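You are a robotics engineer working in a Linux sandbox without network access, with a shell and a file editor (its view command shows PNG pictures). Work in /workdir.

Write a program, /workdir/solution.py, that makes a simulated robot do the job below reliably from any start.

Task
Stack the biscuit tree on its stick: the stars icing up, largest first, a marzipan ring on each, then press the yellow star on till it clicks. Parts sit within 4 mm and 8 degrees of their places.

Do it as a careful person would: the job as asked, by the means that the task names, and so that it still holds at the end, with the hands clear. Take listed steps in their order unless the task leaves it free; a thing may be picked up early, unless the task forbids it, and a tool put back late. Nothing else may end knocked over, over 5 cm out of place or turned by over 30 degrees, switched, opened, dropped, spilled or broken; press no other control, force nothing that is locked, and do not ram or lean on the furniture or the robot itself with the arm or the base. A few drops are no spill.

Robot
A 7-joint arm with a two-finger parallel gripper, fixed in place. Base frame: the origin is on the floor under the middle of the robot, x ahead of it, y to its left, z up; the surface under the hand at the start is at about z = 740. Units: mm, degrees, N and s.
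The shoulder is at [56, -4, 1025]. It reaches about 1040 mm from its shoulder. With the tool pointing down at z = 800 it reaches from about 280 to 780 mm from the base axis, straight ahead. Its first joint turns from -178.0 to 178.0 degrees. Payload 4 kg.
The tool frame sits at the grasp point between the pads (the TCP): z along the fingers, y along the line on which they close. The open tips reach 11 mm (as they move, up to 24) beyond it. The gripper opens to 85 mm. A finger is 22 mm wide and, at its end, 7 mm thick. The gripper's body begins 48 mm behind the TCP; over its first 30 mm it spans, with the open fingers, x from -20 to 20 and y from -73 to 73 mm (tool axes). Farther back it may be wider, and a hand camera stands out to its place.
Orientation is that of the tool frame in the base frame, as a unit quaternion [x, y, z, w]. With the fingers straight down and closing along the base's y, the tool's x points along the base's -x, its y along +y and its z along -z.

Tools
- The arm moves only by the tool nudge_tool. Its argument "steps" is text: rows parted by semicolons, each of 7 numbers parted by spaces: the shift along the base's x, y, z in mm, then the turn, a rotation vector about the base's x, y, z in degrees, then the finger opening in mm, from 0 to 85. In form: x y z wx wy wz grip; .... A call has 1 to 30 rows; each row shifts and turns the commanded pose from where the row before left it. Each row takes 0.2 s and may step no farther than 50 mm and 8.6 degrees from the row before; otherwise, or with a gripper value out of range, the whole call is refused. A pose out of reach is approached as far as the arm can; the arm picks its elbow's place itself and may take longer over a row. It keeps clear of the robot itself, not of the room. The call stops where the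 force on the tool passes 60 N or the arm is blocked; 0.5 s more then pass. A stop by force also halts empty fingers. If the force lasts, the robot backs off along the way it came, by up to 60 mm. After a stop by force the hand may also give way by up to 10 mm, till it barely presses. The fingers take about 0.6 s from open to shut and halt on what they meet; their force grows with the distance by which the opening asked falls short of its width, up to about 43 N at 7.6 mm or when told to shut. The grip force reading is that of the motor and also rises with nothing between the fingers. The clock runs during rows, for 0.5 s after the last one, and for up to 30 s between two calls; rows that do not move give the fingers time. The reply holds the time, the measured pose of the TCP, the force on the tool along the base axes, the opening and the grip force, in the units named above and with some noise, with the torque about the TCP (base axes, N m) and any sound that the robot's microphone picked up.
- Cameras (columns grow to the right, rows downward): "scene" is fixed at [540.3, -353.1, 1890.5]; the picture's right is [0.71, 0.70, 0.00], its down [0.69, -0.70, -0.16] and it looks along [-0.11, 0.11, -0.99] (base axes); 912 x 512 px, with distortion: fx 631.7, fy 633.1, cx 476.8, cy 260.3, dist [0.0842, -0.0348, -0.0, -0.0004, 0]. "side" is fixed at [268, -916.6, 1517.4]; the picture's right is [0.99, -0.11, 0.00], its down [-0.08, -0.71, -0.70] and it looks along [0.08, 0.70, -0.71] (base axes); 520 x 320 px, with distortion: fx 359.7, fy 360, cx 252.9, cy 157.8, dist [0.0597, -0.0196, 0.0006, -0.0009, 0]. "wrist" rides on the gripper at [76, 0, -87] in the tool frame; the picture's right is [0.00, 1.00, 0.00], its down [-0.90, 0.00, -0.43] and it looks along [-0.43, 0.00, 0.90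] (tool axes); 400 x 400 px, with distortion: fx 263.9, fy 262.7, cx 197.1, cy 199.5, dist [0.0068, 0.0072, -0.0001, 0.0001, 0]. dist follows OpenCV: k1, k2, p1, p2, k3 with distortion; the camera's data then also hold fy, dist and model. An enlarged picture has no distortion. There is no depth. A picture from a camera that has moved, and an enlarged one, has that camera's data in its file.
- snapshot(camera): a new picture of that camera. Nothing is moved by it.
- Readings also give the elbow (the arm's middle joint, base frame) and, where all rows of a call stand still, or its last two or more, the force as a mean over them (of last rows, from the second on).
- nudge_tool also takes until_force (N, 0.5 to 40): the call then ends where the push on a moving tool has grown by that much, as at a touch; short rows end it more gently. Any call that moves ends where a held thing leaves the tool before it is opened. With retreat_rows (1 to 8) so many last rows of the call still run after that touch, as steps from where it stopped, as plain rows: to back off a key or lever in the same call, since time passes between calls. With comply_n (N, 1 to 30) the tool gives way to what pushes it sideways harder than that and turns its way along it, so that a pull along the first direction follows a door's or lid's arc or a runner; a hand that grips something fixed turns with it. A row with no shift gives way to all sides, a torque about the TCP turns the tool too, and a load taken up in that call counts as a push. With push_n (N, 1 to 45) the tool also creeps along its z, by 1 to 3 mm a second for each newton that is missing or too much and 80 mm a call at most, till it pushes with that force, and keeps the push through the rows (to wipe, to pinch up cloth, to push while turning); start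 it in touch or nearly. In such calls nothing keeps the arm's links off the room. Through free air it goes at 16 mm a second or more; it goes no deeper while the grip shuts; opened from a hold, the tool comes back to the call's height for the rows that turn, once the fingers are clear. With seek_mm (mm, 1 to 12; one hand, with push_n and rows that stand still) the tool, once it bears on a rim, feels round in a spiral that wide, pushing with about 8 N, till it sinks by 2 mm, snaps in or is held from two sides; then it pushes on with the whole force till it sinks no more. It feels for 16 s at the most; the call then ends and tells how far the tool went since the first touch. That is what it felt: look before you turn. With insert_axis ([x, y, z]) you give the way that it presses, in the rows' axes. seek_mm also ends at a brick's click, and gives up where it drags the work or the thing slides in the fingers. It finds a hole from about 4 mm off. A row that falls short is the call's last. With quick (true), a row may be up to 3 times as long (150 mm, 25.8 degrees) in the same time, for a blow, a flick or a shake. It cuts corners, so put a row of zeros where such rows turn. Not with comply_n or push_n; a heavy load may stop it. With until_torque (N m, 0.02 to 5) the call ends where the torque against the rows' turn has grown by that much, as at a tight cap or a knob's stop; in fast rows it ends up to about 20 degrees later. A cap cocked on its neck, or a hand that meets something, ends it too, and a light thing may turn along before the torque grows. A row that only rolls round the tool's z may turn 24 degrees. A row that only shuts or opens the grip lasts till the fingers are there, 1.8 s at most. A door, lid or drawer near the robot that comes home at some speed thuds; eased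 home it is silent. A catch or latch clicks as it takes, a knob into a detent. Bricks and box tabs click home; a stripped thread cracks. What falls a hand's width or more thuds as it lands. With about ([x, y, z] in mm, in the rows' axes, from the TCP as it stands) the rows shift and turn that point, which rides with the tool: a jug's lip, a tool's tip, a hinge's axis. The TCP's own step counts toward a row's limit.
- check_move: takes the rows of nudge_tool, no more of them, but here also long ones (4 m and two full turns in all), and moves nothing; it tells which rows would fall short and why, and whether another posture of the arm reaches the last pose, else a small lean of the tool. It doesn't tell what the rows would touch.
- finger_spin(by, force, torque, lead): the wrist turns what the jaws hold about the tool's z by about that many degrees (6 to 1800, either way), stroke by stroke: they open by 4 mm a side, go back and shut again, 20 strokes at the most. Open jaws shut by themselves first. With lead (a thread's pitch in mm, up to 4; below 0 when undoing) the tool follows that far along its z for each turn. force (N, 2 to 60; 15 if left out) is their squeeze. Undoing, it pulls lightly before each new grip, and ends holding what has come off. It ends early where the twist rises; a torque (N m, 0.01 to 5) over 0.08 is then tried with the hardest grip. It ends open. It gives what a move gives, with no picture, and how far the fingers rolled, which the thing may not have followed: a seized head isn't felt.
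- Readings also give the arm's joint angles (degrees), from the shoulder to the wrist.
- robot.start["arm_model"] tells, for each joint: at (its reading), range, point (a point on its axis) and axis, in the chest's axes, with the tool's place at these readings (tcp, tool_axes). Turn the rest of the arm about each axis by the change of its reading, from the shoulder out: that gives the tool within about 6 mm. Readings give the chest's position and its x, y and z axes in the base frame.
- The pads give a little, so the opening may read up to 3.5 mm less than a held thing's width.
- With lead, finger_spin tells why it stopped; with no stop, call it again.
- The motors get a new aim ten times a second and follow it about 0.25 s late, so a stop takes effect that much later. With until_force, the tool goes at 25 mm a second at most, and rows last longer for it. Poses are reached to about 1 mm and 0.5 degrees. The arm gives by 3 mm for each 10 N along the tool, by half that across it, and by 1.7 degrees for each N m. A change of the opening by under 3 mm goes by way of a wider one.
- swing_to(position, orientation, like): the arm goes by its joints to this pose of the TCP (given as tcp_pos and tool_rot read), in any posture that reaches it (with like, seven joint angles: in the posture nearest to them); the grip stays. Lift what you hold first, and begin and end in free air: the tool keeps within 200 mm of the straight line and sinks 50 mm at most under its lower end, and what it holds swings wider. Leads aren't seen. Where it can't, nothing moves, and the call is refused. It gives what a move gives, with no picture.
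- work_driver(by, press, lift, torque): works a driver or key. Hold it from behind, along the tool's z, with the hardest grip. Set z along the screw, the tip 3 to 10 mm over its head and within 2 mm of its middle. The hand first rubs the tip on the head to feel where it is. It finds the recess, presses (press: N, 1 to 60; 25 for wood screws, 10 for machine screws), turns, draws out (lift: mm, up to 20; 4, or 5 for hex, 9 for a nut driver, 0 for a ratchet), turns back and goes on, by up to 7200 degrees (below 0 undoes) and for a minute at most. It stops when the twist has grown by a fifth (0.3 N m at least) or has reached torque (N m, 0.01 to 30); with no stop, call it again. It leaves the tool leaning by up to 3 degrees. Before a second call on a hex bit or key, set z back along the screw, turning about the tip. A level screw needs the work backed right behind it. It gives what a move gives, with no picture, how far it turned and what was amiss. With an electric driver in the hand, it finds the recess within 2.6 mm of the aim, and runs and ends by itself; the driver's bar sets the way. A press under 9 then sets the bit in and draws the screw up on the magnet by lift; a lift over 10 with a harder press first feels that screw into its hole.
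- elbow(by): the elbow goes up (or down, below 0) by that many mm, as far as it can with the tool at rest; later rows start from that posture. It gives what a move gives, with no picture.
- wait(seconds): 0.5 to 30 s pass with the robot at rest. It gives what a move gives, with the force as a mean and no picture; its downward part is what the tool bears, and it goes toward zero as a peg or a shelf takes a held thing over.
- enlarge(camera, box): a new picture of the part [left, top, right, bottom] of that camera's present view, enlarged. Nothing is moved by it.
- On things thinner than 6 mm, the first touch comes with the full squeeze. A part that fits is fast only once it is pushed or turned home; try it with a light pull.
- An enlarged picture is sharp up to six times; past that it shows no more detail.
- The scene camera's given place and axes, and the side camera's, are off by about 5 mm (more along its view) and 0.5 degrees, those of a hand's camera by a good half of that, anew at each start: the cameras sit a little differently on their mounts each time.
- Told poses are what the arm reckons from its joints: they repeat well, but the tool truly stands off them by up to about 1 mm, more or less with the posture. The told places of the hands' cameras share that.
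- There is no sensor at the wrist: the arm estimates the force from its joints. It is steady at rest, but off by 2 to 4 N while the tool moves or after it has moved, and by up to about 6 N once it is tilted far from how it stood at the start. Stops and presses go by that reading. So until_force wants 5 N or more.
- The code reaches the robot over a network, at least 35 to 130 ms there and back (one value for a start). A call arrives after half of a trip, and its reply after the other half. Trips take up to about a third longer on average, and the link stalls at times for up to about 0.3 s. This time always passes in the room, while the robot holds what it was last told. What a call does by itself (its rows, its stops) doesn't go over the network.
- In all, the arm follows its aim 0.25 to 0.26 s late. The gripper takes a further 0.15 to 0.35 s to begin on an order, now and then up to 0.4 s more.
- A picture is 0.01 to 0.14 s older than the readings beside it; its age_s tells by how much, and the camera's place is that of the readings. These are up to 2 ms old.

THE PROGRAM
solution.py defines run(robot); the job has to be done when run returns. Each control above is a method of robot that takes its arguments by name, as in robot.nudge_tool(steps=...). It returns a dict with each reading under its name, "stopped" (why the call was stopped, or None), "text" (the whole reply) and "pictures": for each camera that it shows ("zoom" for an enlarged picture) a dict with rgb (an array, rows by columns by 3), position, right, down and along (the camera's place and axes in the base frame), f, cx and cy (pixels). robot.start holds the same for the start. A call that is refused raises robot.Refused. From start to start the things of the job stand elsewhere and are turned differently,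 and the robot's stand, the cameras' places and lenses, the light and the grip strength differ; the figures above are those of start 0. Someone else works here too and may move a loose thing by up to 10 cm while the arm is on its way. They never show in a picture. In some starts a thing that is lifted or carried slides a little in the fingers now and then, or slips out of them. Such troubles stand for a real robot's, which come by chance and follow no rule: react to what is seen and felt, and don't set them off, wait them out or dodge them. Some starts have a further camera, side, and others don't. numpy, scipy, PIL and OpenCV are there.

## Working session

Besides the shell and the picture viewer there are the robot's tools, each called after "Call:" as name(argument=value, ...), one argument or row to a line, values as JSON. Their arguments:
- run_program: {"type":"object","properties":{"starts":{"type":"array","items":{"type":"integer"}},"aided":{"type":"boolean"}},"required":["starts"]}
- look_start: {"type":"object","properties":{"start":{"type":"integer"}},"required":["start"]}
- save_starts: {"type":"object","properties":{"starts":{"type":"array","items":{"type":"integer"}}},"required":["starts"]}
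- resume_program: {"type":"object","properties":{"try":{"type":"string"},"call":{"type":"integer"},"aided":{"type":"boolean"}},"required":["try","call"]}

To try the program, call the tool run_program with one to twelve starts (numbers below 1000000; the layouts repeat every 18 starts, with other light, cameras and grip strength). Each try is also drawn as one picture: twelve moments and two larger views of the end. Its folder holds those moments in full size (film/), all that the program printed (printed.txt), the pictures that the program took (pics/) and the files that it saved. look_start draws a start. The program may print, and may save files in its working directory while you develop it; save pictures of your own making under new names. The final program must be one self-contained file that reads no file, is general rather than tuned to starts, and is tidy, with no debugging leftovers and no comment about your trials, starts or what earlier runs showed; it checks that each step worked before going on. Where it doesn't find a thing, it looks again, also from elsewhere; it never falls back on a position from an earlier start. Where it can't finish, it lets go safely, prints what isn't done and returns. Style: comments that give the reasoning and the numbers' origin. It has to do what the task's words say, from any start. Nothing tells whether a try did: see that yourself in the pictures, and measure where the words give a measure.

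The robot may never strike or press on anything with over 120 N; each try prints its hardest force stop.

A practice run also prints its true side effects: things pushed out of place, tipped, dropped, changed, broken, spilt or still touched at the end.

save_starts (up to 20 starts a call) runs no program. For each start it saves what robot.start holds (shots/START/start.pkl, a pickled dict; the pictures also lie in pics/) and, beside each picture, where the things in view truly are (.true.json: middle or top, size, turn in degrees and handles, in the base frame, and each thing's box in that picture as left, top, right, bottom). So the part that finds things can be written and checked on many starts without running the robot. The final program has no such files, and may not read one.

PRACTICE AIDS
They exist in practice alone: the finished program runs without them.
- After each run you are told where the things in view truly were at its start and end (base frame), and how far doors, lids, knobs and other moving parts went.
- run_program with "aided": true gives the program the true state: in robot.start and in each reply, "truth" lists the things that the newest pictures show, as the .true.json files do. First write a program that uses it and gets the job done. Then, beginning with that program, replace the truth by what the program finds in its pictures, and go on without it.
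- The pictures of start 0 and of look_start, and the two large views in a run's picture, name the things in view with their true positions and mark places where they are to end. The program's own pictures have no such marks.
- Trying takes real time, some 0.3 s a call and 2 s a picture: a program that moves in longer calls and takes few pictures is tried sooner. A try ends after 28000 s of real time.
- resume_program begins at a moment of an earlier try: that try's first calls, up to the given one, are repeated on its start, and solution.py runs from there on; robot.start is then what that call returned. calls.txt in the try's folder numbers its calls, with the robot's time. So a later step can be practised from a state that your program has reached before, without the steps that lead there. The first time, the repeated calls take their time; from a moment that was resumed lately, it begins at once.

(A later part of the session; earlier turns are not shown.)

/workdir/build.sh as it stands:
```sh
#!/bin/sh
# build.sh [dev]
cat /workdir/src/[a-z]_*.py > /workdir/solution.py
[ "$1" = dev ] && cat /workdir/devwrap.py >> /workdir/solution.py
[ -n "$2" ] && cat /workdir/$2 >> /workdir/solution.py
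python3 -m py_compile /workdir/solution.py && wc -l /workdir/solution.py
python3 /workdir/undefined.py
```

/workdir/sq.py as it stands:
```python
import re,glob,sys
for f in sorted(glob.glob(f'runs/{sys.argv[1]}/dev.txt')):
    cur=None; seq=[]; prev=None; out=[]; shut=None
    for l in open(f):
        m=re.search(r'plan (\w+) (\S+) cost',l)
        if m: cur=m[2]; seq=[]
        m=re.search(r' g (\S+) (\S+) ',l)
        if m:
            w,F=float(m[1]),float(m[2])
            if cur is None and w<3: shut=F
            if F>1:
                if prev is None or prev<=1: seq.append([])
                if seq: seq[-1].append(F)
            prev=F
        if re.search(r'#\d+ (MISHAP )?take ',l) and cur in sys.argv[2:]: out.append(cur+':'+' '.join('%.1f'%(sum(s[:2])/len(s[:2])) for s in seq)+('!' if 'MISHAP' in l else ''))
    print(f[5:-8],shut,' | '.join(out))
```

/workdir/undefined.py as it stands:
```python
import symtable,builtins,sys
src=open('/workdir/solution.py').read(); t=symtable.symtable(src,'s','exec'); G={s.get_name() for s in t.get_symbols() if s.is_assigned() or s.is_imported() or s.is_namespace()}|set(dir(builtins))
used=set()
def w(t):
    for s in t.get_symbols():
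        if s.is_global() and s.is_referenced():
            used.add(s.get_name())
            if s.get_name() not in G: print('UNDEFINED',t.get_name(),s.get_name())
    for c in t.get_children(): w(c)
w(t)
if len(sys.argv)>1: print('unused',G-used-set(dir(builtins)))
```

View /workdir/runs/043_start134/film.png

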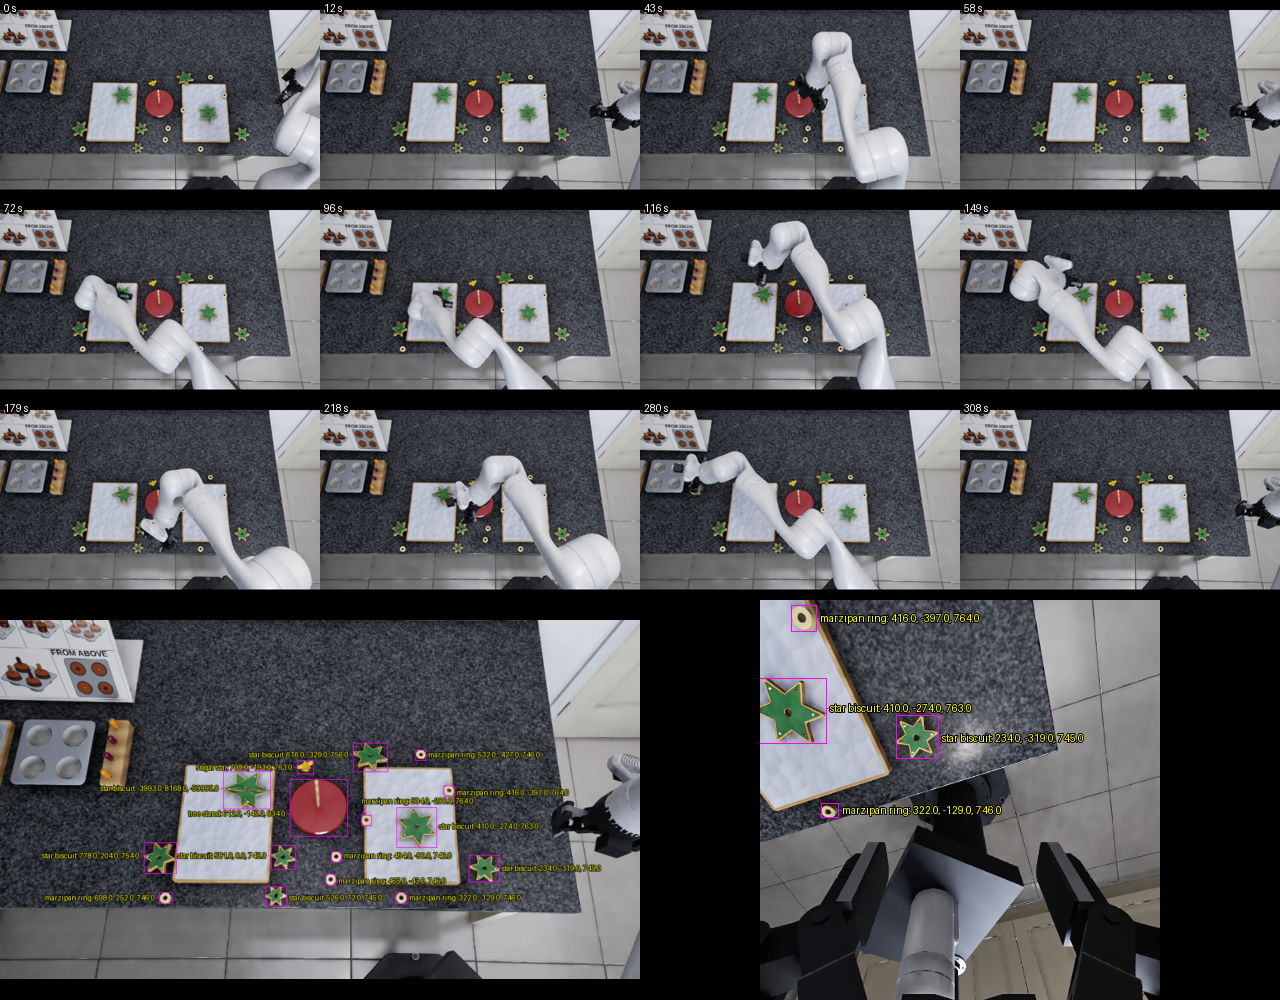

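```bash
cd /workdir; sed -n 34,64p runs/043_start134/calls.txt | tr '\n' ';'; echo; python3 sq.py '0[34][72]_*' 108 | cut -c1-150 | tail -32; ./build.sh dev
```

```text
34 58.5 s snapshot;35 64.5 s swing_to;36 64.7 s snapshot;37 65.6 s enlarge;38 72.3 s nudge_tool;39 73.5 s nudge_tool;40 73.6 s enlarge;41 75.0 s nudge_tool;42 75.8 s nudge_tool;43 78.2 s nudge_tool;44 79.2 s nudge_tool;45 80.0 s nudge_tool;46 81.2 s nudge_tool;47 82.1 s nudge_tool;48 83.3 s nudge_tool;49 84.1 s nudge_tool;50 85.1 s nudge_tool;51 85.9 s nudge_tool;52 87.3 s nudge_tool;53 88.2 s nudge_tool;54 89.4 s nudge_tool;55 90.2 s nudge_tool;56 91.4 s nudge_tool;57 92.2 s nudge_tool;58 93.5 s nudge_tool;59 94.3 s nudge_tool;60 96.0 s nudge_tool;61 96.9 s nudge_tool;62 98.1 s nudge_tool;63 98.9 s nudge_tool;64 100.9 s nudge_tool;
032_start19 30.9 108:10.1 11.6 11.8 15.9
032_start23 35.3 108:8.6! | 108:8.7 12.5 12.8 13.2 16.6
032_start24 21.6 108:10.6 10.6 13.2 13.5 15.4
032_start27 18.3 108:10.1 12.1 12.5 14.9 15.6
032_start30 22.7 108:13.4 13.5 16.1
032_start31 26.7 108:9.8 12.5 12.6 13.0 16.5
032_start33 30.0 108:10.6 10.9 11.6 15.1! | 108:8.7 11.4 11.2 11.4 15.2
032_start35 26.1 108:15.7
037_start107 27.2 108:11.2 14.9! | 108:11.4 14.9
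037_start108 24.4 108:13.6 14.8
037_start109 32.5 108:15.5 | 108:15.7
037_start110 34.1 108:11.6 15.5
037_start111 22.6 108:13.3 13.9 13.5 16.2
037_start112 16.8 108:10.2 12.2 12.2 12.6 16.6! | 108:10.4 12.3 12.2 14.6
037_start113 25.5 108:12.3! | 108:12.0 14.8
037_start114 18.2 108:10.8 10.5 12.4 12.4 12.8 17.5
037_start115 32.2 108:11.6 12.1 15.9
037_start116 16.8 108:! | 108:13.8 12.6 16.0
037_start117 29.9 108:15.2
037_start118 31.3 108:15.2
042_start108 24.4 108:13.7 14.9! | 108:14.1 16.6
042_start109 32.5 108:15.5
042_start110 34.1 108:11.6 16.2
042_start113 25.5 108:12.4! | 108:12.5 14.8 | 108:12.4 14.6
042_start119 33.3 108:15.9
042_start120 17.4 108:11.9 12.5 15.9
042_start121 18.4 108:13.6 17.5
042_start122 21.2 108:15.8
1901 /workdir/solution.py
```

```bash
cd /workdir && ./build.sh && cmp solution.py solution_043.py && echo same && cat src/f_job.py
```

```text
1802 /workdir/solution.py
same


# ---------------------------------------------------------------------------------------------- the job
# The fingers' force grows evenly with how far short of a part's width they are told to close, once the pads
# have given, but it comes out up to 5 N harder than reckoned. Biscuits crack at about 21 N and marzipan keeps a
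# dent from 7 N on, so the grip is raised stroke by stroke, and only till it is enough.
PAD_GIVE, FULL_SQUEEZE = 1.3, 7.6
# Fingers that a soft thing halts a millimetre short of their order may press on at full force. A ring needs
# only 1 N, so it gets strokes that begin at a bare touch and grow by a tenth each.
RING_SHORTFALLS = np.geomspace(1.2, 3.2, 11)
SWING_HEIGHT = COUNTER + STICK_TOP + 80         # a swing may sink by 50 mm, and the fingertips hang 24 mm lower

# The hand's heading (from outward) and lean, the tip's distance, and how far right and down it is in the picture.
CALIBRATION_VIEWS = ((-50, 25, 300, 0, 0), (-50, 30, 160, 0, 0), (-100, 15, 160, 0.5, -0.2),
                     (-100, 15, 160, -0.5, -0.2), (180, 10, 160, 0, -0.5), (100, 15, 160, 0.5, -0.2),
                     (100, 15, 160, -0.5, -0.2), (50, 30, 160, 0, 0), (50, 0, 300, 0, 0))


class Job:
    def __init__(self, robot):
        self.robot, self.hand, self.room = robot, Hand(robot), Room()
        picture = robot.start["pictures"]["scene"]
        self.scene, self.scene_cast = View(picture, told_camera(picture)), (0, 0)
        self.aligned = False                     # whether the scene camera sees the stick's tip where it is known to be
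        self.hold = None                         # the tool's pose in the frame of the part that it carries
        self.lead = np.zeros(3)                  # how far beside a place the arm is to be aimed
        self.misses = 0                          # how often the part whose turn it is has missed the stick
        self.clicked = False

    # ------------------------------------------------------------------ getting about
    def rise(self):
        """Go up clear of the stick."""
        self.hand.through([drawn_in(self.hand.aim.moved(UP * max(0, SWING_HEIGHT - self.hand.aim.p[2])))], step=40)

    def swing(self, goals):
        """Swing to the first of these poses that the arm finds a way to. Failing that, go there row by row."""
        self.rise()
        for goal in goals:
            try:
                return self.hand.swing(goal)
            except self.robot.Refused:
                continue
        if self.room.tip is None or not goals:
            raise Mishap("the arm finds no way there")
        return self.go(goals[0])

    def go(self, goal, part=None):
        """Take the hand, and the part in it, over everything to a pose."""
        held = np.zeros((0, 3))
        if part:
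            held = self.hold.inv()(lathe([(part.size / 2, -part.height / 2), (0, -part.height / 2)], 12))
        self.hand.move(*self.room.route(self.hand.aim, goal, self.hand.reading["grip_width"], held))

    def look_down_at(self, point, turned=0):
        """Bring the camera over a place, as steeply as the arm allows; turned asks for another side."""
        now, options = joints_for(self.hand.aim), []
        outward = unit((point - SHOULDER) * [1, 1, 0])
        for slant in (0, 10, -10, 20, 30):
            for azimuth in range(0, 360, 20):
                R = turn(np.cross(outward, UP) * slant) @ leaning(azimuth, -25.5)
                goal = looking_at(point, R, 0)
                goal = looking_at(point, R, (SWING_HEIGHT - goal.p[2]) / np.cos(np.radians(slant)))
                wanted = np.r_[now[:6], wrap(turned) if turned else now[6] / 2]
                options.append((strain(goal) + abs(slant) / 8 + travel(joints_for(goal), wanted), goal))
        self.swing([goal for cost, goal in sorted(options, key=lambda option: option[0])[:12] if cost < np.inf])

    # ------------------------------------------------------------------ surveying
    def overview(self, points=None):
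        """The scene camera's picture, or its part around these points enlarged, less what the arm hides."""
        if points is None:
            picture = self.robot.snapshot(camera="scene")["pictures"]["scene"]
        else:
            picture = self.robot.enlarge(camera="scene", box=self.scene.box(points))["pictures"]["zoom"]
        view = View(picture, self.scene.camera, self.scene_cast)
        view.hide(arm_pieces(self.hand.measured(), self.hand.reading["elbow"], self.hand.reading["grip_width"]))
        return view

    def hides(self, tool, points, opening=FULL_OPEN):
        """The share of these points that the arm would hide from the scene camera."""
        q = joints_for(tool)
        elbow = SHOULDER + UPPER_ARM * (rz(q[0]) @ ry(q[1]))[:, 2]
        return self.scene.lookup(self.scene.paint(arm_pieces(tool, elbow, opening)), self.scene.project(points)).mean()

    def park(self, around):
        """Put the arm where it hides least of the counter around a place, and of the place itself."""
        grid, options = level_grid(around, 480, 20).reshape(-1, 3), []
        grid = grid[(norm(grid - around) < 480) & (grid[:, :2] @ unit(around[:2]) > 250)]
        for side in range(-75, 76, 25):
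            heading = bearing(around) + side
            goal = Pose(leaning(heading + 180, 0), rz(heading) @ [400, 0, SWING_HEIGHT + 40])
            hidden = self.hides(goal, grid) + self.hides(goal, ball(around + 90 * UP, 100))
            options.append((hidden + abs(side) / 3000, goal))
        self.swing([goal for _, goal in sorted(options, key=lambda option: option[0])])

    def follow_stand(self):
        self.room.follow_stand(self.overview(ball(self.room.stand(), BASE_RADIUS + 120)), 0.6)

    def find_stand(self):
        """Where the stand roughly is: from the scene camera, else from the hand camera on a sweep."""
        for heading in (None, 0, -45, 45, -90, 90):
            if heading is not None:
                self.look_down_at(rz(heading) @ [560, 0, COUNTER])
            for look in (self.overview, self.hand.look):
                stand = find_stand(look())
                if stand is not None:
                    return stand
        raise Mishap("the stand is nowhere to be seen")

    def calibrate(self, stand):
        """Find the hand camera's true mount, and the stick's tip, from views of that tip from all round."""
        hand, nominal = self.hand, Pose(CAMERA_R, CAMERA_P)
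        rough, stick, sights = stand + STICK_TOP * UP, stick_shape(45), []
        self.room.tip = rough

        def misses(x):
            # The mount is off by about 3 mm and 0.3 degrees. Anew in each view, the arm is off by 0.4 mm
            # and the outline is swollen by half a pixel.
            mount, each = nominal @ Pose(turn(x[3:6]), x[:3]), x[9:].reshape(-1, 4)
            errors = [x[:3] / 3, x[3:6] / 0.35, x[6:9] / [15, 15, 0.6], (each / [0.4, 0.4, 0.4, 0.5]).ravel()]
            for (view, edges), own in zip(sights, each):
                uv = view.project(stick[0][1][0] + rough + x[6:9] + own[:3], view.tool @ mount)
                errors.append((off_outline(uv, edges) - own[3]) * np.sqrt(30 / len(edges)))
            return np.concatenate(errors)

        outward = bearing(stand - SHOULDER)
        for side, lean, *place in CALIBRATION_VIEWS:
            goals = [looking_at(self.room.tip, leaning(outward + side, lean - less), *place) for less in (0, 10, 20)]
            goal = min(goals, key=lambda goal: strain(goal) > 2)
            if strain(goal) == np.inf:
                continue
            self.go(goal)
            view = hand.look(ball(self.room.tip - 8 * UP, 28))
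            found, edges = find_tip(view, self.room.tip, spread(5, 0.4), 45)
            if found:
                sights.append((view, edges))
                x = least_squares(misses, np.zeros(9 + 4 * len(sights)), loss="soft_l1", f_scale=2).x
                hand.mount, self.room.tip = nominal @ Pose(turn(x[3:6]), x[:3]), rough + x[6:9]
        if len(sights) < 5:
            raise Mishap("the stick's tip can't be made out")

    def survey(self):
        self.park(self.room.stand())
        self.take_stock(self.overview())

    def take_stock(self, view):
        for board in find_boards(view, self.room.stand()):
            if all(norm(board.p - known.p) > 15 for known in self.room.boards):
                self.room.boards = [known for known in self.room.boards if norm(board.p - known.p) > 150] + [board]
        self.room.note(view)

    def stand_from_above(self, near):
        """The Fit of the stand's base in the scene camera's picture, with the arm out of the way."""
        self.park(near)
        self.scene_cast = np.add(self.scene_cast, self.overview().grey_cast(near))
        view = self.overview(ball(near, BASE_RADIUS + 120))
        return fit(view, BASE_SHAPE, Pose(p=near), spread([60, 60, 8], 0.1), 110, slack=8)

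    def align_scene(self, base):
        """Shift and tip the scene camera so that it sees the stand's base and tip just where the hand found them."""
        room = self.room
        self.scene.camera = self.scene.camera.moved(room.stand() - base.p)
        found, _ = find_tip(self.overview(ball(room.tip, 50)), room.tip, spread([4, 4, 0.1], 0.1), 60)
        if found and found.match > 0.6 and norm(found.pose.p - room.tip) < 6:
            middle = room.stand() + BASE_HEIGHT * UP
            R = tipping(found.pose.p - middle, UP)
            self.scene.camera, self.aligned = Pose(R, middle - R @ middle) @ self.scene.camera, True

    def prepare(self):
        stand = self.find_stand()
        before = self.stand_from_above(stand)
        self.look_down_at(stand)
        view = self.hand.look()
        self.hand.cast = np.add(self.hand.cast, view.grey_cast(stand))
        close = find_stand(view)
        self.calibrate(stand if close is None else close)
        after = self.stand_from_above(stand)
        if norm((after.pose.p - before.pose.p)[:2]) > 2:
            raise Mishap("the stand was moved while it was measured")
        if after.match > 0.5:
            self.align_scene(after.pose)
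        view = self.overview()
        self.room.clutter = find_clutter(view, self.room.stand())
        self.take_stock(view)

    def inspect(self, thing):
        """Look at a thing from above. Returns its Fit, or None if it isn't there or isn't what it seemed."""
        room = self.room
        self.look_down_at(thing.p, 100 * thing.failures)
        view = self.hand.look()
        room.boards = [fit_board(view, board, 6)[0] for board in room.boards]
        room.note(view)
        if thing not in room.things:
            return None
        view = self.hand.look(ball(thing.p, thing.part.size / 2 + 24))
        result = measure(view, thing, room)
        if result is None:
            thing.failures += 1
            return None
        thing.part, found = result
        thing.checked, thing.strength = True, 1.0
        pose, cov = self.settled(thing.part, found, view)
        thing.p, thing.top = pose.p, 2 * pose.p[2] - lowest(thing.part, pose)
        return Fit(pose, cov, found.match)

    def likeliest(self, part):
        """The known thing that is most likely this part and has given least trouble."""
        def doubt(thing):
            if thing.part.kind != part.kind or thing.checked and thing.part.size != part.size:
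                return np.inf
            return (abs(thing.part.size - part.size) / 11 + thing.failures / (1 + thing.checked)
                    + 2 * (1 - thing.strength) + 0.7 * thing.awkward + norm(thing.p - self.room.tip) / 1000)
        thing = min(self.room.things, key=doubt, default=None)
        return thing, doubt(thing) if thing else np.inf

    def find(self, part):
        """The part as (Thing, Fit). Where it isn't known, survey anew, then sweep the counter with the hand camera."""
        outward = bearing(self.room.tip)
        sweep = [rz(outward + side) @ [radius, 0, COUNTER]
                 for radius, sides in ((450, (-60, -20, 20, 60)), (780, (50, 25, 0, -25, -50))) for side in sides]
        for patience, place in enumerate([None] + sweep + [None]):
            for _ in range(12):
                thing, doubt = self.likeliest(part)
                if doubt > 2 + patience / 2:
                    break
                found = self.inspect(thing)
                if found and thing.part.size == part.size:
                    self.room.missing = None
                    return thing, found
            self.room.missing = part
            if place is None:
                self.survey()
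            else:
                self.look_down_at(place)
                self.room.note(self.hand.look())
        raise Mishap("it is nowhere to be seen")

    # ------------------------------------------------------------------ taking a part
    def settled(self, part, found, view):
        """A picture tells distance worst. So slide a part along the line of sight till it rests on something."""
        pose, cov = found.pose, found.cov + spread([2, 2, 1.5], 2)
        axis = pose.R[:, 2] * np.sign(pose.R[2, 2])
        if angle_between(axis, UP) < 4:
            pose, cov = Pose(tipping(axis, UP) @ pose.R, pose.p), spread([1.2, 1.2, 0.7], [1, 1, 4])
        for floor in self.room.floors(view, pose.p) + [COUNTER, COUNTER + BOARD[2]]:
            if abs(lowest(part, pose) - floor) < 7:
                return resting(view, part, pose.R, pose.p, floor), cov
        return pose, cov + spread([0, 0, 6], 0)

    def squeeze(self, thing, width):
        """Close on the part. Short strokes of the fingers overshoot most, so each try starts from well apart."""
        hand, part = self.hand, thing.part
        if part.kind == "star":
            # Held by its edge, the largest star sags at under 13 N; that goes down with the square of the size.
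            enough = np.interp(part.size, [75, 108], [8, 14 + min(thing.failures, 4) / 2])
            shortfalls = PAD_GIVE + FULL_SQUEEZE * np.arange(max(8, enough - 3), enough + 8, 1.5) / hand.strength
        else:
            enough, shortfalls = (0.9, RING_SHORTFALLS) if part == RING else (8, [TOPPER_PLATE])
        for short in shortfalls:
            force = hand.grip(width - short)
            if abs(hand.reading["grip_width"] + 1 - width) > 4.5:
                break
            if force > enough:
                return
            hand.grip(width + FINGER_ROOM)
        raise Mishap("the fingers didn't close on it properly")

    def reach_for(self, thing, found):
        """Plan a grasp, go over it and measure the part again from there. Returns the Grasp and the part's pose."""
        hand, part = self.hand, thing.part
        pose, cov, _ = found
        for _ in range(3):
            plan = plan_grasp(self.room, thing, pose)
            if part == RING and not thing.awkward and (plan is None or plan[0].cost > 20):
                thing.awkward = True             # it gets easier as its neighbours go and the tree grows
< truncated lines 278-375 >
...he held part level, with its middle at p and its heading as it is."""
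        R = self.hand.aim.R @ self.hold.R.T
        return Pose(tipping(R[:, 2], UP) @ R, p) @ self.hold

    def check_hold(self, part):
        if not can_seat(self.room, part, self.hold, self.hand.reading["grip_width"]):
            raise Mishap("it is held so that it can't go down the stick")

    def carry(self, part, high):
        """Bring the part level to high, turned so that the arm can lower it and the scene camera sees it."""
        now, width = joints_for(self.hand.aim), self.hand.reading["grip_width"]
        rim, options = high + lathe([(part.size / 2 + 3, 0)]), []
        for cost, yaw, joints in placings(self.room, self.hold, width, self.room.seat(part), high):
            tool = Pose(rz(yaw), high) @ self.hold
            options.append((cost + travel(now, joints) + 6 * ramp(self.hides(tool, rim, width), 0.4, 0.9), tool))
        if not options:
            raise Mishap("the arm can't put it there the way it is held")
        self.go(min(options, key=lambda option: option[0])[1], part)

    def over_tip(self, part):
        """Hold the part over the stick, high enough to see both. Returns where its middle is as it meets the tip."""
        hand, room = self.hand, self.room
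        self.follow_stand()
        for _ in range(5):
            self.check_hold(part)
            hover = room.tip + UP * (part.height / 2 + 0.35 * part.size + 6)
            self.carry(part, hover)
            # Measured in one picture, the part and the tip share the errors of the camera and the arm.
            view = self.sight(part)
            view.hide([(view.tool @ self.hold.inv())(piece) for piece in shape_of(part)[-1][1]])
            found, _ = find_tip(view, room.tip, spread(0.8, 0.1), min(40, room.bare()))
            if found and norm(found.pose.p - room.tip) < 2:
                tip = found.pose.p
            else:
                self.follow_stand()
                tip = room.tip
            if norm(turn_of(self.level_hold(hover).R @ hand.aim.R.T)) < 8 and norm((tip - hover)[:2]) < 4:
                return tip + UP * part.height / 2
        raise Mishap("it doesn't keep still over the stick")

    def away(self):
        """The level direction from the hand camera to the held part."""
        return unit((self.held() - self.hand.aim(CAMERA_P)) * [1, 1, 0])

    def aim_from_above(self, part, aim):
        """What the hand camera judges worst, the held part's distance, the scene camera sees to 0.3 mm."""
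        if part == TOPPER:                       # the fingers hide the yellow star, and its socket guides it
            return aim
        away = self.away()
        aim = aim + 0.75 * away                  # by so much the hand camera overrates that distance as a rule
        if not self.aligned:
            return aim
        seen = self.hand.measured() @ self.hold.inv()
        view = self.overview(ball(seen.p, 62))
        found = refit(view, part, seen, spread([2, 2, 0.2], 0.5), 0, slack=3)
        shown = view.shows(view.project(seen(lathe([(0.4 * part.size, 0)])))).mean()
        change = (self.room.tip + seen.p - found.pose.p - aim) * [1, 1, 0]
        if found.match < 0.65 or shown < 0.35 or norm(change) > 2.5:
            return aim
        # The hand camera is good to 0.2 mm across its view and 0.45 mm along it; the two count accordingly.
        return aim + 0.3 * change + 0.4 * away * (change @ away)

    def steer(self, goal):
        """Lower the held part, level, till its middle is at a place. Returns whether the arm felt nothing.

        The arm stops up to 1 mm beside its aim, and much alike in moves that follow each other."""
        free = self.hand.through([self.level_hold(goal + self.lead)], step=5, until_force=7)
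        self.lead = np.clip(self.lead + (goal - self.held()) * [1, 1, 0] / 3, -1, 1)
        return free

    def sinks(self, part, goal):
        """Lower the part to a place. Returns whether it went freely, and the picture that tells so.

        A part that is held up gives in the fingers long before the arm feels anything."""
        before, free, view = self.hold, self.steer(goal), self.sight(part)
        change = before @ self.hold.inv()
        # The tip's cone tilts a ring by up to 15 degrees as it guides it; a ring that has missed tilts by over 25.
        return free and change.p[2] < 0.8 and angle_between(change.R[:, 2], UP) < (16 if part == RING else 7), view

    def enter(self, part):
        """Put the part's hole, which has 0.8 mm of play, over the stick's tip. Returns where it was aimed."""
        for _ in range(6):
            start, self.lead = self.over_tip(part), np.zeros(3)
            self.steer(start + 6 * UP)
            self.sight(part)
            self.check_hold(part)
            farther = (0, 0, 1, -1, 0, 2, -2)[self.misses % 7]           # after two misses, try nearer and farther
            start = self.aim_from_above(part, start) + farther * self.away()
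            for height in (2.5, -1):
                self.steer(start + height * UP)
            if self.sinks(part, start - 5.5 * UP)[0]:                    # 2.5 mm past the tip's cone
                return start
            self.misses += 1
            self.hand.move(self.hand.aim.moved(20 * UP), step=6)
        raise Mishap("it doesn't go on the stick")

    def towards_stick(self, view, point):
        """The step across the view from a point to the stick, as told by the piece of stick above it."""
        length, across = min(self.room.tip[2] - point[2], 45), np.cross(UP, self.away())
        if length < 7:
            return np.zeros(3)
        found = fit(view, stick_shape(length), Pose(p=point + length * UP), spread([1, 1, 0.3], 0.1), 0)
        step = (found.pose.p - point) @ across
        return across * step * (found.match > 0.55 and abs(step) < 1.5)

    def ease_down(self, part, aim, end):
        """A gripped star cracks if the stick bears on it with a few newtons, so centre it anew after each stride."""
        stride, setbacks = 6, 0
        while self.held()[2] - stride > end + 4:
            self.check_hold(part)
            aim = np.r_[aim[:2], self.held()[2] - stride]
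            free, view = self.sinks(part, aim)
            stride, setbacks = min(stride + 4, 16) if free else 3, setbacks + (not free)
            if setbacks > 3:
                raise Mishap("it rubs on the stick")
            aim = aim + 0.6 * self.towards_stick(view, aim + UP * part.height / 2)
        self.steer(np.r_[aim[:2], end])

    def thread(self, part):
        hand = self.hand
        aim = self.enter(part)
        end = self.room.seat(part)[2] + 1 + overhang(part, self.hold, hand.reading["grip_width"])
        if part == RING:                         # the stick levels a ring, and the hand follows its lower face
            tool = hand.aim.moved((hand.aim.R @ self.hold.R[2]) * [-1, -1, 0] * part.height / 2)
            hand.through([tool.moved(-2 * UP), tool.moved(UP * (end - self.held()[2]))], step=5, until_force=7)
        else:
            with suppress(Mishap):               # pulling it back would crack it; let go, it slides to its seat
                self.ease_down(part, aim, end)
        self.let_go()

    def press_on(self):
        hand = self.hand
        self.enter(TOPPER)
        home = hand.aim.moved(UP * (self.room.seat(TOPPER)[2] - self.held()[2]))
        # The arm gives, so each millimetre that it is sent too deep adds 1.5 to 3 N.
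        for depth in (0, 4, 8, 12):
            hand.through([home.moved(-depth * UP)], step=3)
            self.clicked = "snap" in hand.reading["text"] or "click" in hand.reading["text"]
            if self.clicked:
                hand.through([home.moved(-5 * UP)], step=3)
                hand.through([Pose(home.R, [*home.p[:2], hand.measured().p[2]])], step=3)
                return self.let_go()
        raise Mishap("it didn't click")

    def let_go(self):
        self.hand.grip(self.hand.reading["grip_width"] + FINGER_ROOM)
        self.hold = None
        self.hand.through([self.hand.aim.moved(30 * approach(self.hand.aim))], step=10)

    def sees_seated(self, part):
        """Whether the camera, from where it is, sees the part on its seat: within 4 mm and 8 degrees, right way up."""
        seat = self.room.seat(part)
        view = self.hand.look(ball(seat, part.size / 2 + 12))
        if part != TOPPER:
            view.hide([self.room.tip + stick_shape(self.room.bare() - part.height)[0][1][0] * [1.3, 1.3, 1]])
        yaws = {"ring": [0], "star": range(0, 60, 10), "topper": range(0, 180, 20)}[part.kind]
        best = best_of(refit(view, part, Pose(rz(yaw), seat), spread([1, 1, 2], [2, 2, 10]), 0) for yaw in yaws)
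        return best.match > 0.55 and norm(best.pose.p - seat) < 4 and angle_between(best.pose.R[:, 2], UP) < 8

    def is_seated(self, part):
        """Look at the part's seat from up to two sides, measuring first where the stick now stands."""
        hand, room, tried = self.hand, self.room, []
        hand.opening = FULL_OPEN
        for _ in range(2):
            self.follow_stand()
            goals = {side: looking_at((room.seat(part) + room.tip) / 2, leaning(side, 20), 200 + room.bare() / 2)
                     for side in range(0, 360, 20) if all(abs(wrap(side - other)) > 70 for other in tried)}
            tried.append(min(goals, key=lambda side: strain(goals[side]) + room.risk(goals[side], FULL_OPEN)
                             + travel(joints_for(hand.aim), joints_for(goals[side]))))
            self.go(goals[tried[-1]])
            if self.sees_seated(part):
                return True
        return False

    # ------------------------------------------------------------------ when something goes wrong
    def layings(self, part):
        """The ways to lay the held part down, as (what it then is, its turn), the most nearly level first.

        A star that is stood on its edge at up to 70 degrees still falls icing up: so an overturned one is righted."""
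        for laid, flip in [(part._replace(overturned=False), rx(180))] * part.overturned + [(part, np.eye(3))]:
            steeper = unit(np.cross(flip @ self.hold.R[:, 2], -UP))
            for tilt in range(0, 71, 10):
                yield laid, turn(steeper * tilt) @ flip

    def set_down(self, part):
        """Lay the held part on a free place."""
        hand, room, width = self.hand, self.room, self.hand.reading["grip_width"]
        middle = self.held()
        if norm((middle - room.tip)[:2]) < part.size / 2:
            hand.move(hand.aim.moved(UP * max(0, room.tip[2] + part.height + 15 - middle[2])), step=8)
        for laid, R in self.layings(part):
            hold = Pose(R) @ self.hold
            height = 0.5 - min(lowest(part, Pose(R)), hold(np.vstack(pad_pieces(width)))[:, 2].min())
            for place in room.free_places(middle)[:80:8]:
                low = place + height * UP
                ways = placings(room, hold, width, low, low + 50 * UP)
                if ways:
                    # Should the part end on its side, it is easiest to take if it lies across the arm's reach.
                    _, yaw, _ = min(ways, key=lambda way: way[0] + travel(joints_for(hand.aim), way[2])
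                                    + 5 * abs((rz(way[1]) @ R)[:2, 2] @ unit(place[:2])))
                    tool = Pose(rz(yaw), low) @ hold
                    # A large star may hang by now. Brought down in an arc about its far point, it still lands flat.
                    span = unit((low - tool.p) * [1, 1, 0]) * part.size * (part in LARGE_STARS)
                    self.go(tool.moved(0.65 * span + max(norm(span), 50) * UP), part)
                    hand.through([tool.moved(0.12 * span + 45 * UP), tool], until_force=7)
                    room.things.append(Thing(laid, place + UP * part.height / 2, low[2] + height, 1.0))
                    room.things[-1].awkward = True
                    return self.let_go()
        raise Mishap("there is no place to lay it down")

    def free_hand(self, part):
        """Get the hand empty and clear of things. Returns whether a part that it carried is unaccounted for."""
        hand = self.hand
        for _ in range(3):
            if not self.has(part):
                break
            try:
                self.set_down(part)
                return False
            except Mishap as mishap:
                print(f"laying it down: {mishap}")
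        else:                                    # as a last resort, straight down to just over whatever is there
            points = hand.aim(hand_points(hand.reading["grip_width"])[0])
            hand.through([hand.aim.moved(UP * min(0, self.room.overlaps(points, [5])[0] + 6))], until_force=7)
        lost = self.hold is not None
        self.let_go()
        return lost

    # ------------------------------------------------------------------ the whole
    def add(self, part):
        """One try at putting the next part on. Returns whether it is seen to be on."""
        thing, found = self.find(part)
        try:
            plan = self.reach_for(thing, found)
            if plan is None:
                return False
            self.take(thing, *plan)
            if thing.part.overturned:
                self.set_down(thing.part)
                return False
            self.press_on() if part == TOPPER else self.thread(part)
            if self.sees_seated(part):
                return True
        except Mishap as mishap:
            print(f"{name_of(self.room.stacked)}: {mishap}")
            thing.failures += 1
            if not self.free_hand(thing.part):
                return False
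        # A part that left the fingers over the stick has slid to its seat. Otherwise it lies somewhere new.
        if self.is_seated(part) and (part != TOPPER or self.clicked):
            return True
        self.room.missing = part
        self.survey()
        return False

    def build(self):
        for tries_left in (2, 1, 0):
            try:
                self.prepare()
                break
            except Mishap:
                if not tries_left:
                    raise
        for part in TREE:
            if not any(self.add(part) for _ in range(12)):
                raise Mishap("every try failed")
            self.room.stacked, self.misses = self.room.stacked + 1, 0


def name_of(index):
    part = TREE[index]
    names = {"star": f"the {part.size:.0f} mm star", "ring": f"ring {index // 2 + 1}", "topper": "the yellow star"}
    return names[part.kind]


def run(robot):
    job = Job(robot)
    try:
        job.build()
        print("The tree is stacked, and the yellow star has clicked on.")
    except (Mishap, robot.Refused) as reason:
        job.free_hand(TREE[job.room.stacked])
        left = ", ".join(map(name_of, range(job.room.stacked, len(TREE))))
        print(f"Not on the tree: {left}. Stopped because {reason}.")
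    job.rise()
```

```bash
cd /workdir && cat src/e_hand.py; cat sq.py; ls runs | tail -30
```

```text
# ---------------------------------------------------------------------------------------------- the hand
class Mishap(Exception):
    """A step that didn't work, but may on another try."""


def tool_of(picture):
    """The hand camera's told place gives the tool's pose with more digits than the readings do."""
    return told_camera(picture) @ Pose(CAMERA_R, CAMERA_P).inv()


class Hand:
    """Moves and pictures. Rows are steps from the commanded pose, so that pose is kept here as the aim."""

    def __init__(self, robot):
        self.robot, self.reading = robot, robot.start
        self.aim, self.opening = self.measured(), FULL_OPEN
        self.mount, self.cast = Pose(CAMERA_R, CAMERA_P), (0, 0)
        self.lens = robot.start["pictures"]["wrist"]
        self.offset = tool_of(self.lens).p - self.aim.p
        self.strength = self.grip(0) / 0.8       # shut on each other, the fingers show 0.8 of their full force
        self.grip(FULL_OPEN)

    def measured(self):
        return Pose(Rotation.from_quat(self.reading["tool_rot"]).as_matrix(), self.reading["tcp_pos"])

    def follow(self, path, **options):
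        """Go through the poses, one a row. Returns whether the arm got to the end."""
        for first in range(0, len(path), 30):
            poses = [self.aim] + path[first:first + 30]
            rows = [[*(b.p - a.p), *turn_of(b.R @ a.R.T), self.opening] for a, b in zip(poses, poses[1:])]
            steps = ";".join(" ".join(f"{value:.3f}" for value in row) for row in rows)
            self.reading = self.robot.nudge_tool(steps=steps, **options)
            if self.reading["stopped"] or "out of reach" in self.reading["text"]:
                self.aim = self.measured()
                return False
            self.aim = poses[-1]
        return True

    def through(self, poses, step=24.0, **options):
        """Go in straight lines through the poses, by at most step mm and 7 degrees a row."""
        path = []
        for a, b in zip([self.aim] + poses, poses):
            shift, turning = b.p - a.p, turn_of(b.R @ a.R.T)
            count = int(np.ceil(max(norm(shift) / step, norm(turning) / 7) - 1e-3))
            path += [Pose(turn(turning * k / count) @ a.R, a.p + shift * k / count) for k in range(1, count + 1)]
        return self.follow(path, **options)

    def move(self, *poses, **options):
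        if not self.through(list(poses), **options):
            raise Mishap(f"a move was cut short ({self.reading['stopped'] or 'out of reach'})")

    def swing(self, goal):
        self.reading = self.robot.swing_to(position=goal.p.tolist(), like=joints_for(goal).tolist(),
                                           orientation=Rotation.from_matrix(goal.R).as_quat().tolist())
        self.aim = self.measured() if self.reading["stopped"] else goal
        if self.reading["stopped"]:
            raise Mishap(f"a swing was cut short ({self.reading['stopped']})")

    def grip(self, opening):
        """Set the opening and wait till the fingers rest, for they may start late. Returns their force."""
        self.opening = float(np.clip(opening, 0, FULL_OPEN))
        self.follow([self.aim])
        for _ in range(5):
            before = self.reading
            self.follow([self.aim])
            if abs(self.reading["grip_width"] - before["grip_width"]) < 0.5:
                break
        return (before["grasp_force"] + self.reading["grasp_force"]) / 2

    def holds(self):
        """Empty fingers at rest read 0.2 N at most, unless they are shut on each other."""
        return self.reading["grasp_force"] > 0.4 and self.reading["grip_width"] > 5

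    def look(self, points=None):
        """A view from the hand camera: the whole picture, or enlarged around these points."""
        if points is None:
            picture = self.robot.snapshot(camera="wrist")["pictures"]["wrist"]
        else:
            box = View(self.lens, self.aim @ self.mount).box(points)
            picture = self.robot.enlarge(camera="wrist", box=box)["pictures"]["zoom"]
        # The camera's told place stands off the readings by up to 1 mm, which changes slowly with the posture.
        self.offset += (tool_of(picture).p - self.measured().p - self.offset) / 3
        tool = tool_of(picture).moved(-self.offset)
        view = View(picture, tool @ self.mount, self.cast)
        view.tool = tool
        view.hide([tool(piece) for piece in finger_pieces(self.reading["grip_width"])])
        return view
import re,glob,sys
for f in sorted(glob.glob(f'runs/{sys.argv[1]}/dev.txt')):
    cur=None; seq=[]; prev=None; out=[]; shut=None
    for l in open(f):
        m=re.search(r'plan (\w+) (\S+) cost',l)
        if m: cur=m[2]; seq=[]
        m=re.search(r' g (\S+) (\S+) ',l)
        if m:
            w,F=float(m[1]),float(m[2])
            if cur is None and w<3: shut=F
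            if F>1:
                if prev is None or prev<=1: seq.append([])
                if seq: seq[-1].append(F)
            prev=F
        if re.search(r'#\d+ (MISHAP )?take ',l) and cur in sys.argv[2:]: out.append(cur+':'+' '.join('%.1f'%(sum(s[:2])/len(s[:2])) for s in seq)+('!' if 'MISHAP' in l else ''))
    print(f[5:-8],shut,' | '.join(out))
039_start23
040_start109
040_start110
040_start19
040_start23
040_start47
041_start109
041_start110
041_start23
041_start47
042_start108
042_start109
042_start110
042_start113
042_start119
042_start120
042_start121
042_start122
043_start123
043_start124
043_start125
043_start126
043_start127
043_start128
043_start129
043_start130
043_start131
043_start132
043_start133
043_start134
```

```bash
cd /workdir && sed -n 268,378p src/f_job.py; python3 sq.py '04[0-2]_start*' 108 97 96; python3 sq.py '03[3-9]_start*' 108
```

```text
        """Plan a grasp, go over it and measure the part again from there. Returns the Grasp and the part's pose."""
        hand, part = self.hand, thing.part
        pose, cov, _ = found
        for _ in range(3):
            plan = plan_grasp(self.room, thing, pose)
            if part == RING and not thing.awkward and (plan is None or plan[0].cost > 20):
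                thing.awkward = True             # it gets easier as its neighbours go and the tree grows
                return None
            if plan is None:
                raise Mishap("the hand has no room to take it")
            grasp, pose = plan
            planned = pose @ grasp.hold
            hand.opening = FULL_OPEN             # wide open, the fingers are out of the camera's way
            # As near as is safe, but high enough not to see a star edge-on.
            height = next((height for height in (45, 75) if part.kind != "star"
                           or abs(unit(planned(CAMERA_P) + height * UP - pose.p) @ pose.R[:, 2]) > 0.35), 105)
            self.go(planned.moved(110 * UP))
            hand.move(planned.moved(height * UP))
            view = hand.look(ball(pose.p, part.size / 2 + 14))
            self.room.hide_before(view, thing)
            found = best_of(refit(view, part, pose, cov, search) for search in (0, 10))
            pose, shift = found.pose, found.pose.p - pose.p
            # Less of the outline has to show if it is just where it was expected.
            if found.match < np.interp(norm(shift), [1, 3], [0.35, 0.5]) \
                    or shift @ np.linalg.solve(cov[:3, :3], shift) > 5 ** 2:
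                thing.tried.append(planned.R)
                raise Mishap("it is no longer where it was")
            change = planned.inv() @ pose @ grasp.hold
            if norm(change.p) < 5 and norm(turn_of(change.R)) < 4:
                return grasp, pose
        raise Mishap("it doesn't lie still")

    def take(self, thing, grasp, pose):
        hand, tool = self.hand, pose @ grasp.hold
        thing.tried.append(tool.R)
        hand.grip(grasp.width + FINGER_ROOM)
        tool = tool.moved(UP * max(0, COUNTER + 0.8 - tool(np.vstack(pad_pieces(grasp.width)))[:, 2].min()))
        hand.move(tool.moved(25 * approach(tool)), tool, step=12, until_force=8)
        self.squeeze(thing, grasp.width)
        self.hold = pose.inv() @ hand.measured()
        self.room.things = [other for other in self.room.things if other is not thing and not other.part.overturned]
        hand.move(tool.moved(6 * approach(tool)), tool.moved(40 * UP), step=10)
        if len(thing.tried) < 4 and self.gives_way(thing.part):
            # Its far point is still near the ground, so going back lays it down as it was.
            hand.through([tool.moved(3 * UP)], step=10, until_force=7)
            self.room.things.append(thing)
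            self.let_go()
            raise Mishap("it gave way in the fingers")

    def gives_way(self, part):
        """Whether a large star that was gripped to go on the stick has swung down or slid as it was lifted.

        The pads have only a few millimetres of its points, so one that has slid would drop out on the way."""
        gripped = self.hold
        if part not in LARGE_STARS or not can_seat(self.room, part, gripped, self.hand.reading["grip_width"]):
            return False
        try:
            self.sight(part)
        except Mishap:
            return self.hand.holds()
        change = gripped @ self.hold.inv()
        return angle_between(change.R[:, 2], UP) > 12 or norm(change.p[:2]) > 3

    # ------------------------------------------------------------------ putting it on
    def sight(self, part):
        """Measure anew how the part sits in the fingers. Returns the picture, which also shows the stick's tip."""
        hand = self.hand
        middle = (hand.aim @ self.hold.inv()).p
        near = [ball(self.room.tip - 8 * UP, 14)] if norm(self.room.tip - middle) < 80 else []
        view = hand.look(np.vstack([ball(middle, part.size / 2 + 8)] + near))
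        guess = view.tool @ self.hold.inv()
        # The pads square a part; it can only slide down them and swing between them. Of the yellow star they
        # show too little to tell a small swing, but they hold it hard.
        swings = spread(0, 0.3 if part == TOPPER else [1.5, 3, 1.5], view.tool.R)
        best = refit(view, part, guess, spread([1, 1, 2.5], 0) + swings, 0, slack=3.5)
        # Marzipan yields, so the force may fade though a ring is still held.
        if not hand.holds() and (part != RING or best.match <= 0.7):
            raise Mishap("it slipped out of the fingers")
        for swing in (0, -15, 15, -30, 30, -50, 50, -75, 75):
            if best.match > 0.7:
                break
            swung = view.tool @ Pose(ry(swing), (np.eye(3) - ry(swing)) @ [5, 0, 15]) @ self.hold.inv()
            cov = spread([6, 1.5, 6], [3, 12, 3], view.tool.R) if swing else spread([2, 2, 8], 0) + swings
            found = refit(view, part, swung, cov, 12)
            best = found if found.match > best.match + 0.1 else best
        if best.match < 0.45:
            raise Mishap("it can't be made out in the fingers")
        if part == RING and angle_between(best.pose.R[:, 2], guess.R[:, 2]) < 6:
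            best = best._replace(pose=Pose(guess.R, best.pose.p))        # a ring's outline tells its tilt no better
        self.hold = best.pose.inv() @ view.tool
        return view

    def has(self, part):
        """Whether the part is still in the fingers."""
        try:
            return self.hold is not None and (self.hand.holds() or self.sight(part) is not None)
        except Mishap:
            return False

    def held(self):
        """Where the middle of the part in the fingers is."""
        return (self.hand.measured() @ self.hold.inv()).p

    def level_hold(self, p):
        """The tool's pose that has the held part level, with its middle at p and its heading as it is."""
        R = self.hand.aim.R @ self.hold.R.T
        return Pose(tipping(R[:, 2], UP) @ R, p) @ self.hold

    def check_hold(self, part):
        if not can_seat(self.room, part, self.hold, self.hand.reading["grip_width"]):
            raise Mishap("it is held so that it can't go down the stick")
040_start109 32.5 
040_start110 34.1 
040_start19 30.9 
040_start23 35.3 
040_start47 17.4 
041_start109 32.5 
041_start110 34.1 
041_start23 35.3 
041_start47 17.4 
042_start108 24.4 108:13.7 14.9! | 108:14.1 16.6
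042_start109 32.5 108:15.5
042_start110 34.1 108:11.6 16.2
042_start113 25.5 108:12.4! | 108:12.5 14.8 | 108:12.4 14.6
042_start119 33.3 108:15.9
042_start120 17.4 108:11.9 12.5 15.9
042_start121 18.4 108:13.6 17.5
042_start122 21.2 108:15.8
033_start36 16.3 108:15.1
033_start38 20.8 108:12.8 15.2 14.9 15.1 20.4
033_start39 18.4 108:10.7 12.8 12.6 12.6 17.1 | 108:10.9 12.8 13.0 12.9 17.1 | 108:10.8 12.8 12.4 13.4 17.0
033_start40 19.8 108:10.9 12.4 12.4 15.1! | 108:10.4 13.1 13.2 15.2
033_start43 27.3 108:12.8 16.1
033_start44 19.4 108:13.5 13.8 16.1
033_start46 25.2 108:2.0! | 108:13.2 13.4 17.1
033_start47 17.4 108:13.3 17.1
033_start50 19.3 108:13.8 13.7 14.4 18.9
033_start52 15.9 108:12.8 15.9
036_start101 22.6 108:9.6 11.8 12.0 11.9 14.9
036_start102 19.4 108:8.9 11.5 12.3 14.0 14.1
036_start103 22.0 108:13.2 12.9 15.6
036_start104 29.5 108:11.2 15.5
036_start105 26.9 108:9.8 12.4 13.1 13.2 15.9
036_start106 23.5 108:13.8 13.6 16.6
036_start39 18.4 108:10.8 13.0 12.9 13.1 17.4
036_start47 17.4 108:13.2 17.1
037_start107 27.2 108:11.2 14.9! | 108:11.4 14.9
037_start108 24.4 108:13.6 14.8
037_start109 32.5 108:15.5 | 108:15.7
037_start110 34.1 108:11.6 15.5
037_start111 22.6 108:13.3 13.9 13.5 16.2
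037_start112 16.8 108:10.2 12.2 12.2 12.6 16.6! | 108:10.4 12.3 12.2 14.6
037_start113 25.5 108:12.3! | 108:12.0 14.8
037_start114 18.2 108:10.8 10.5 12.4 12.4 12.8 17.5
037_start115 32.2 108:11.6 12.1 15.9
037_start116 16.8 108:! | 108:13.8 12.6 16.0
037_start117 29.9 108:15.2
037_start118 31.3 108:15.2
039_start109 32.5 
039_start110 34.1 
039_start19 30.9 
039_start23 35.3 
```

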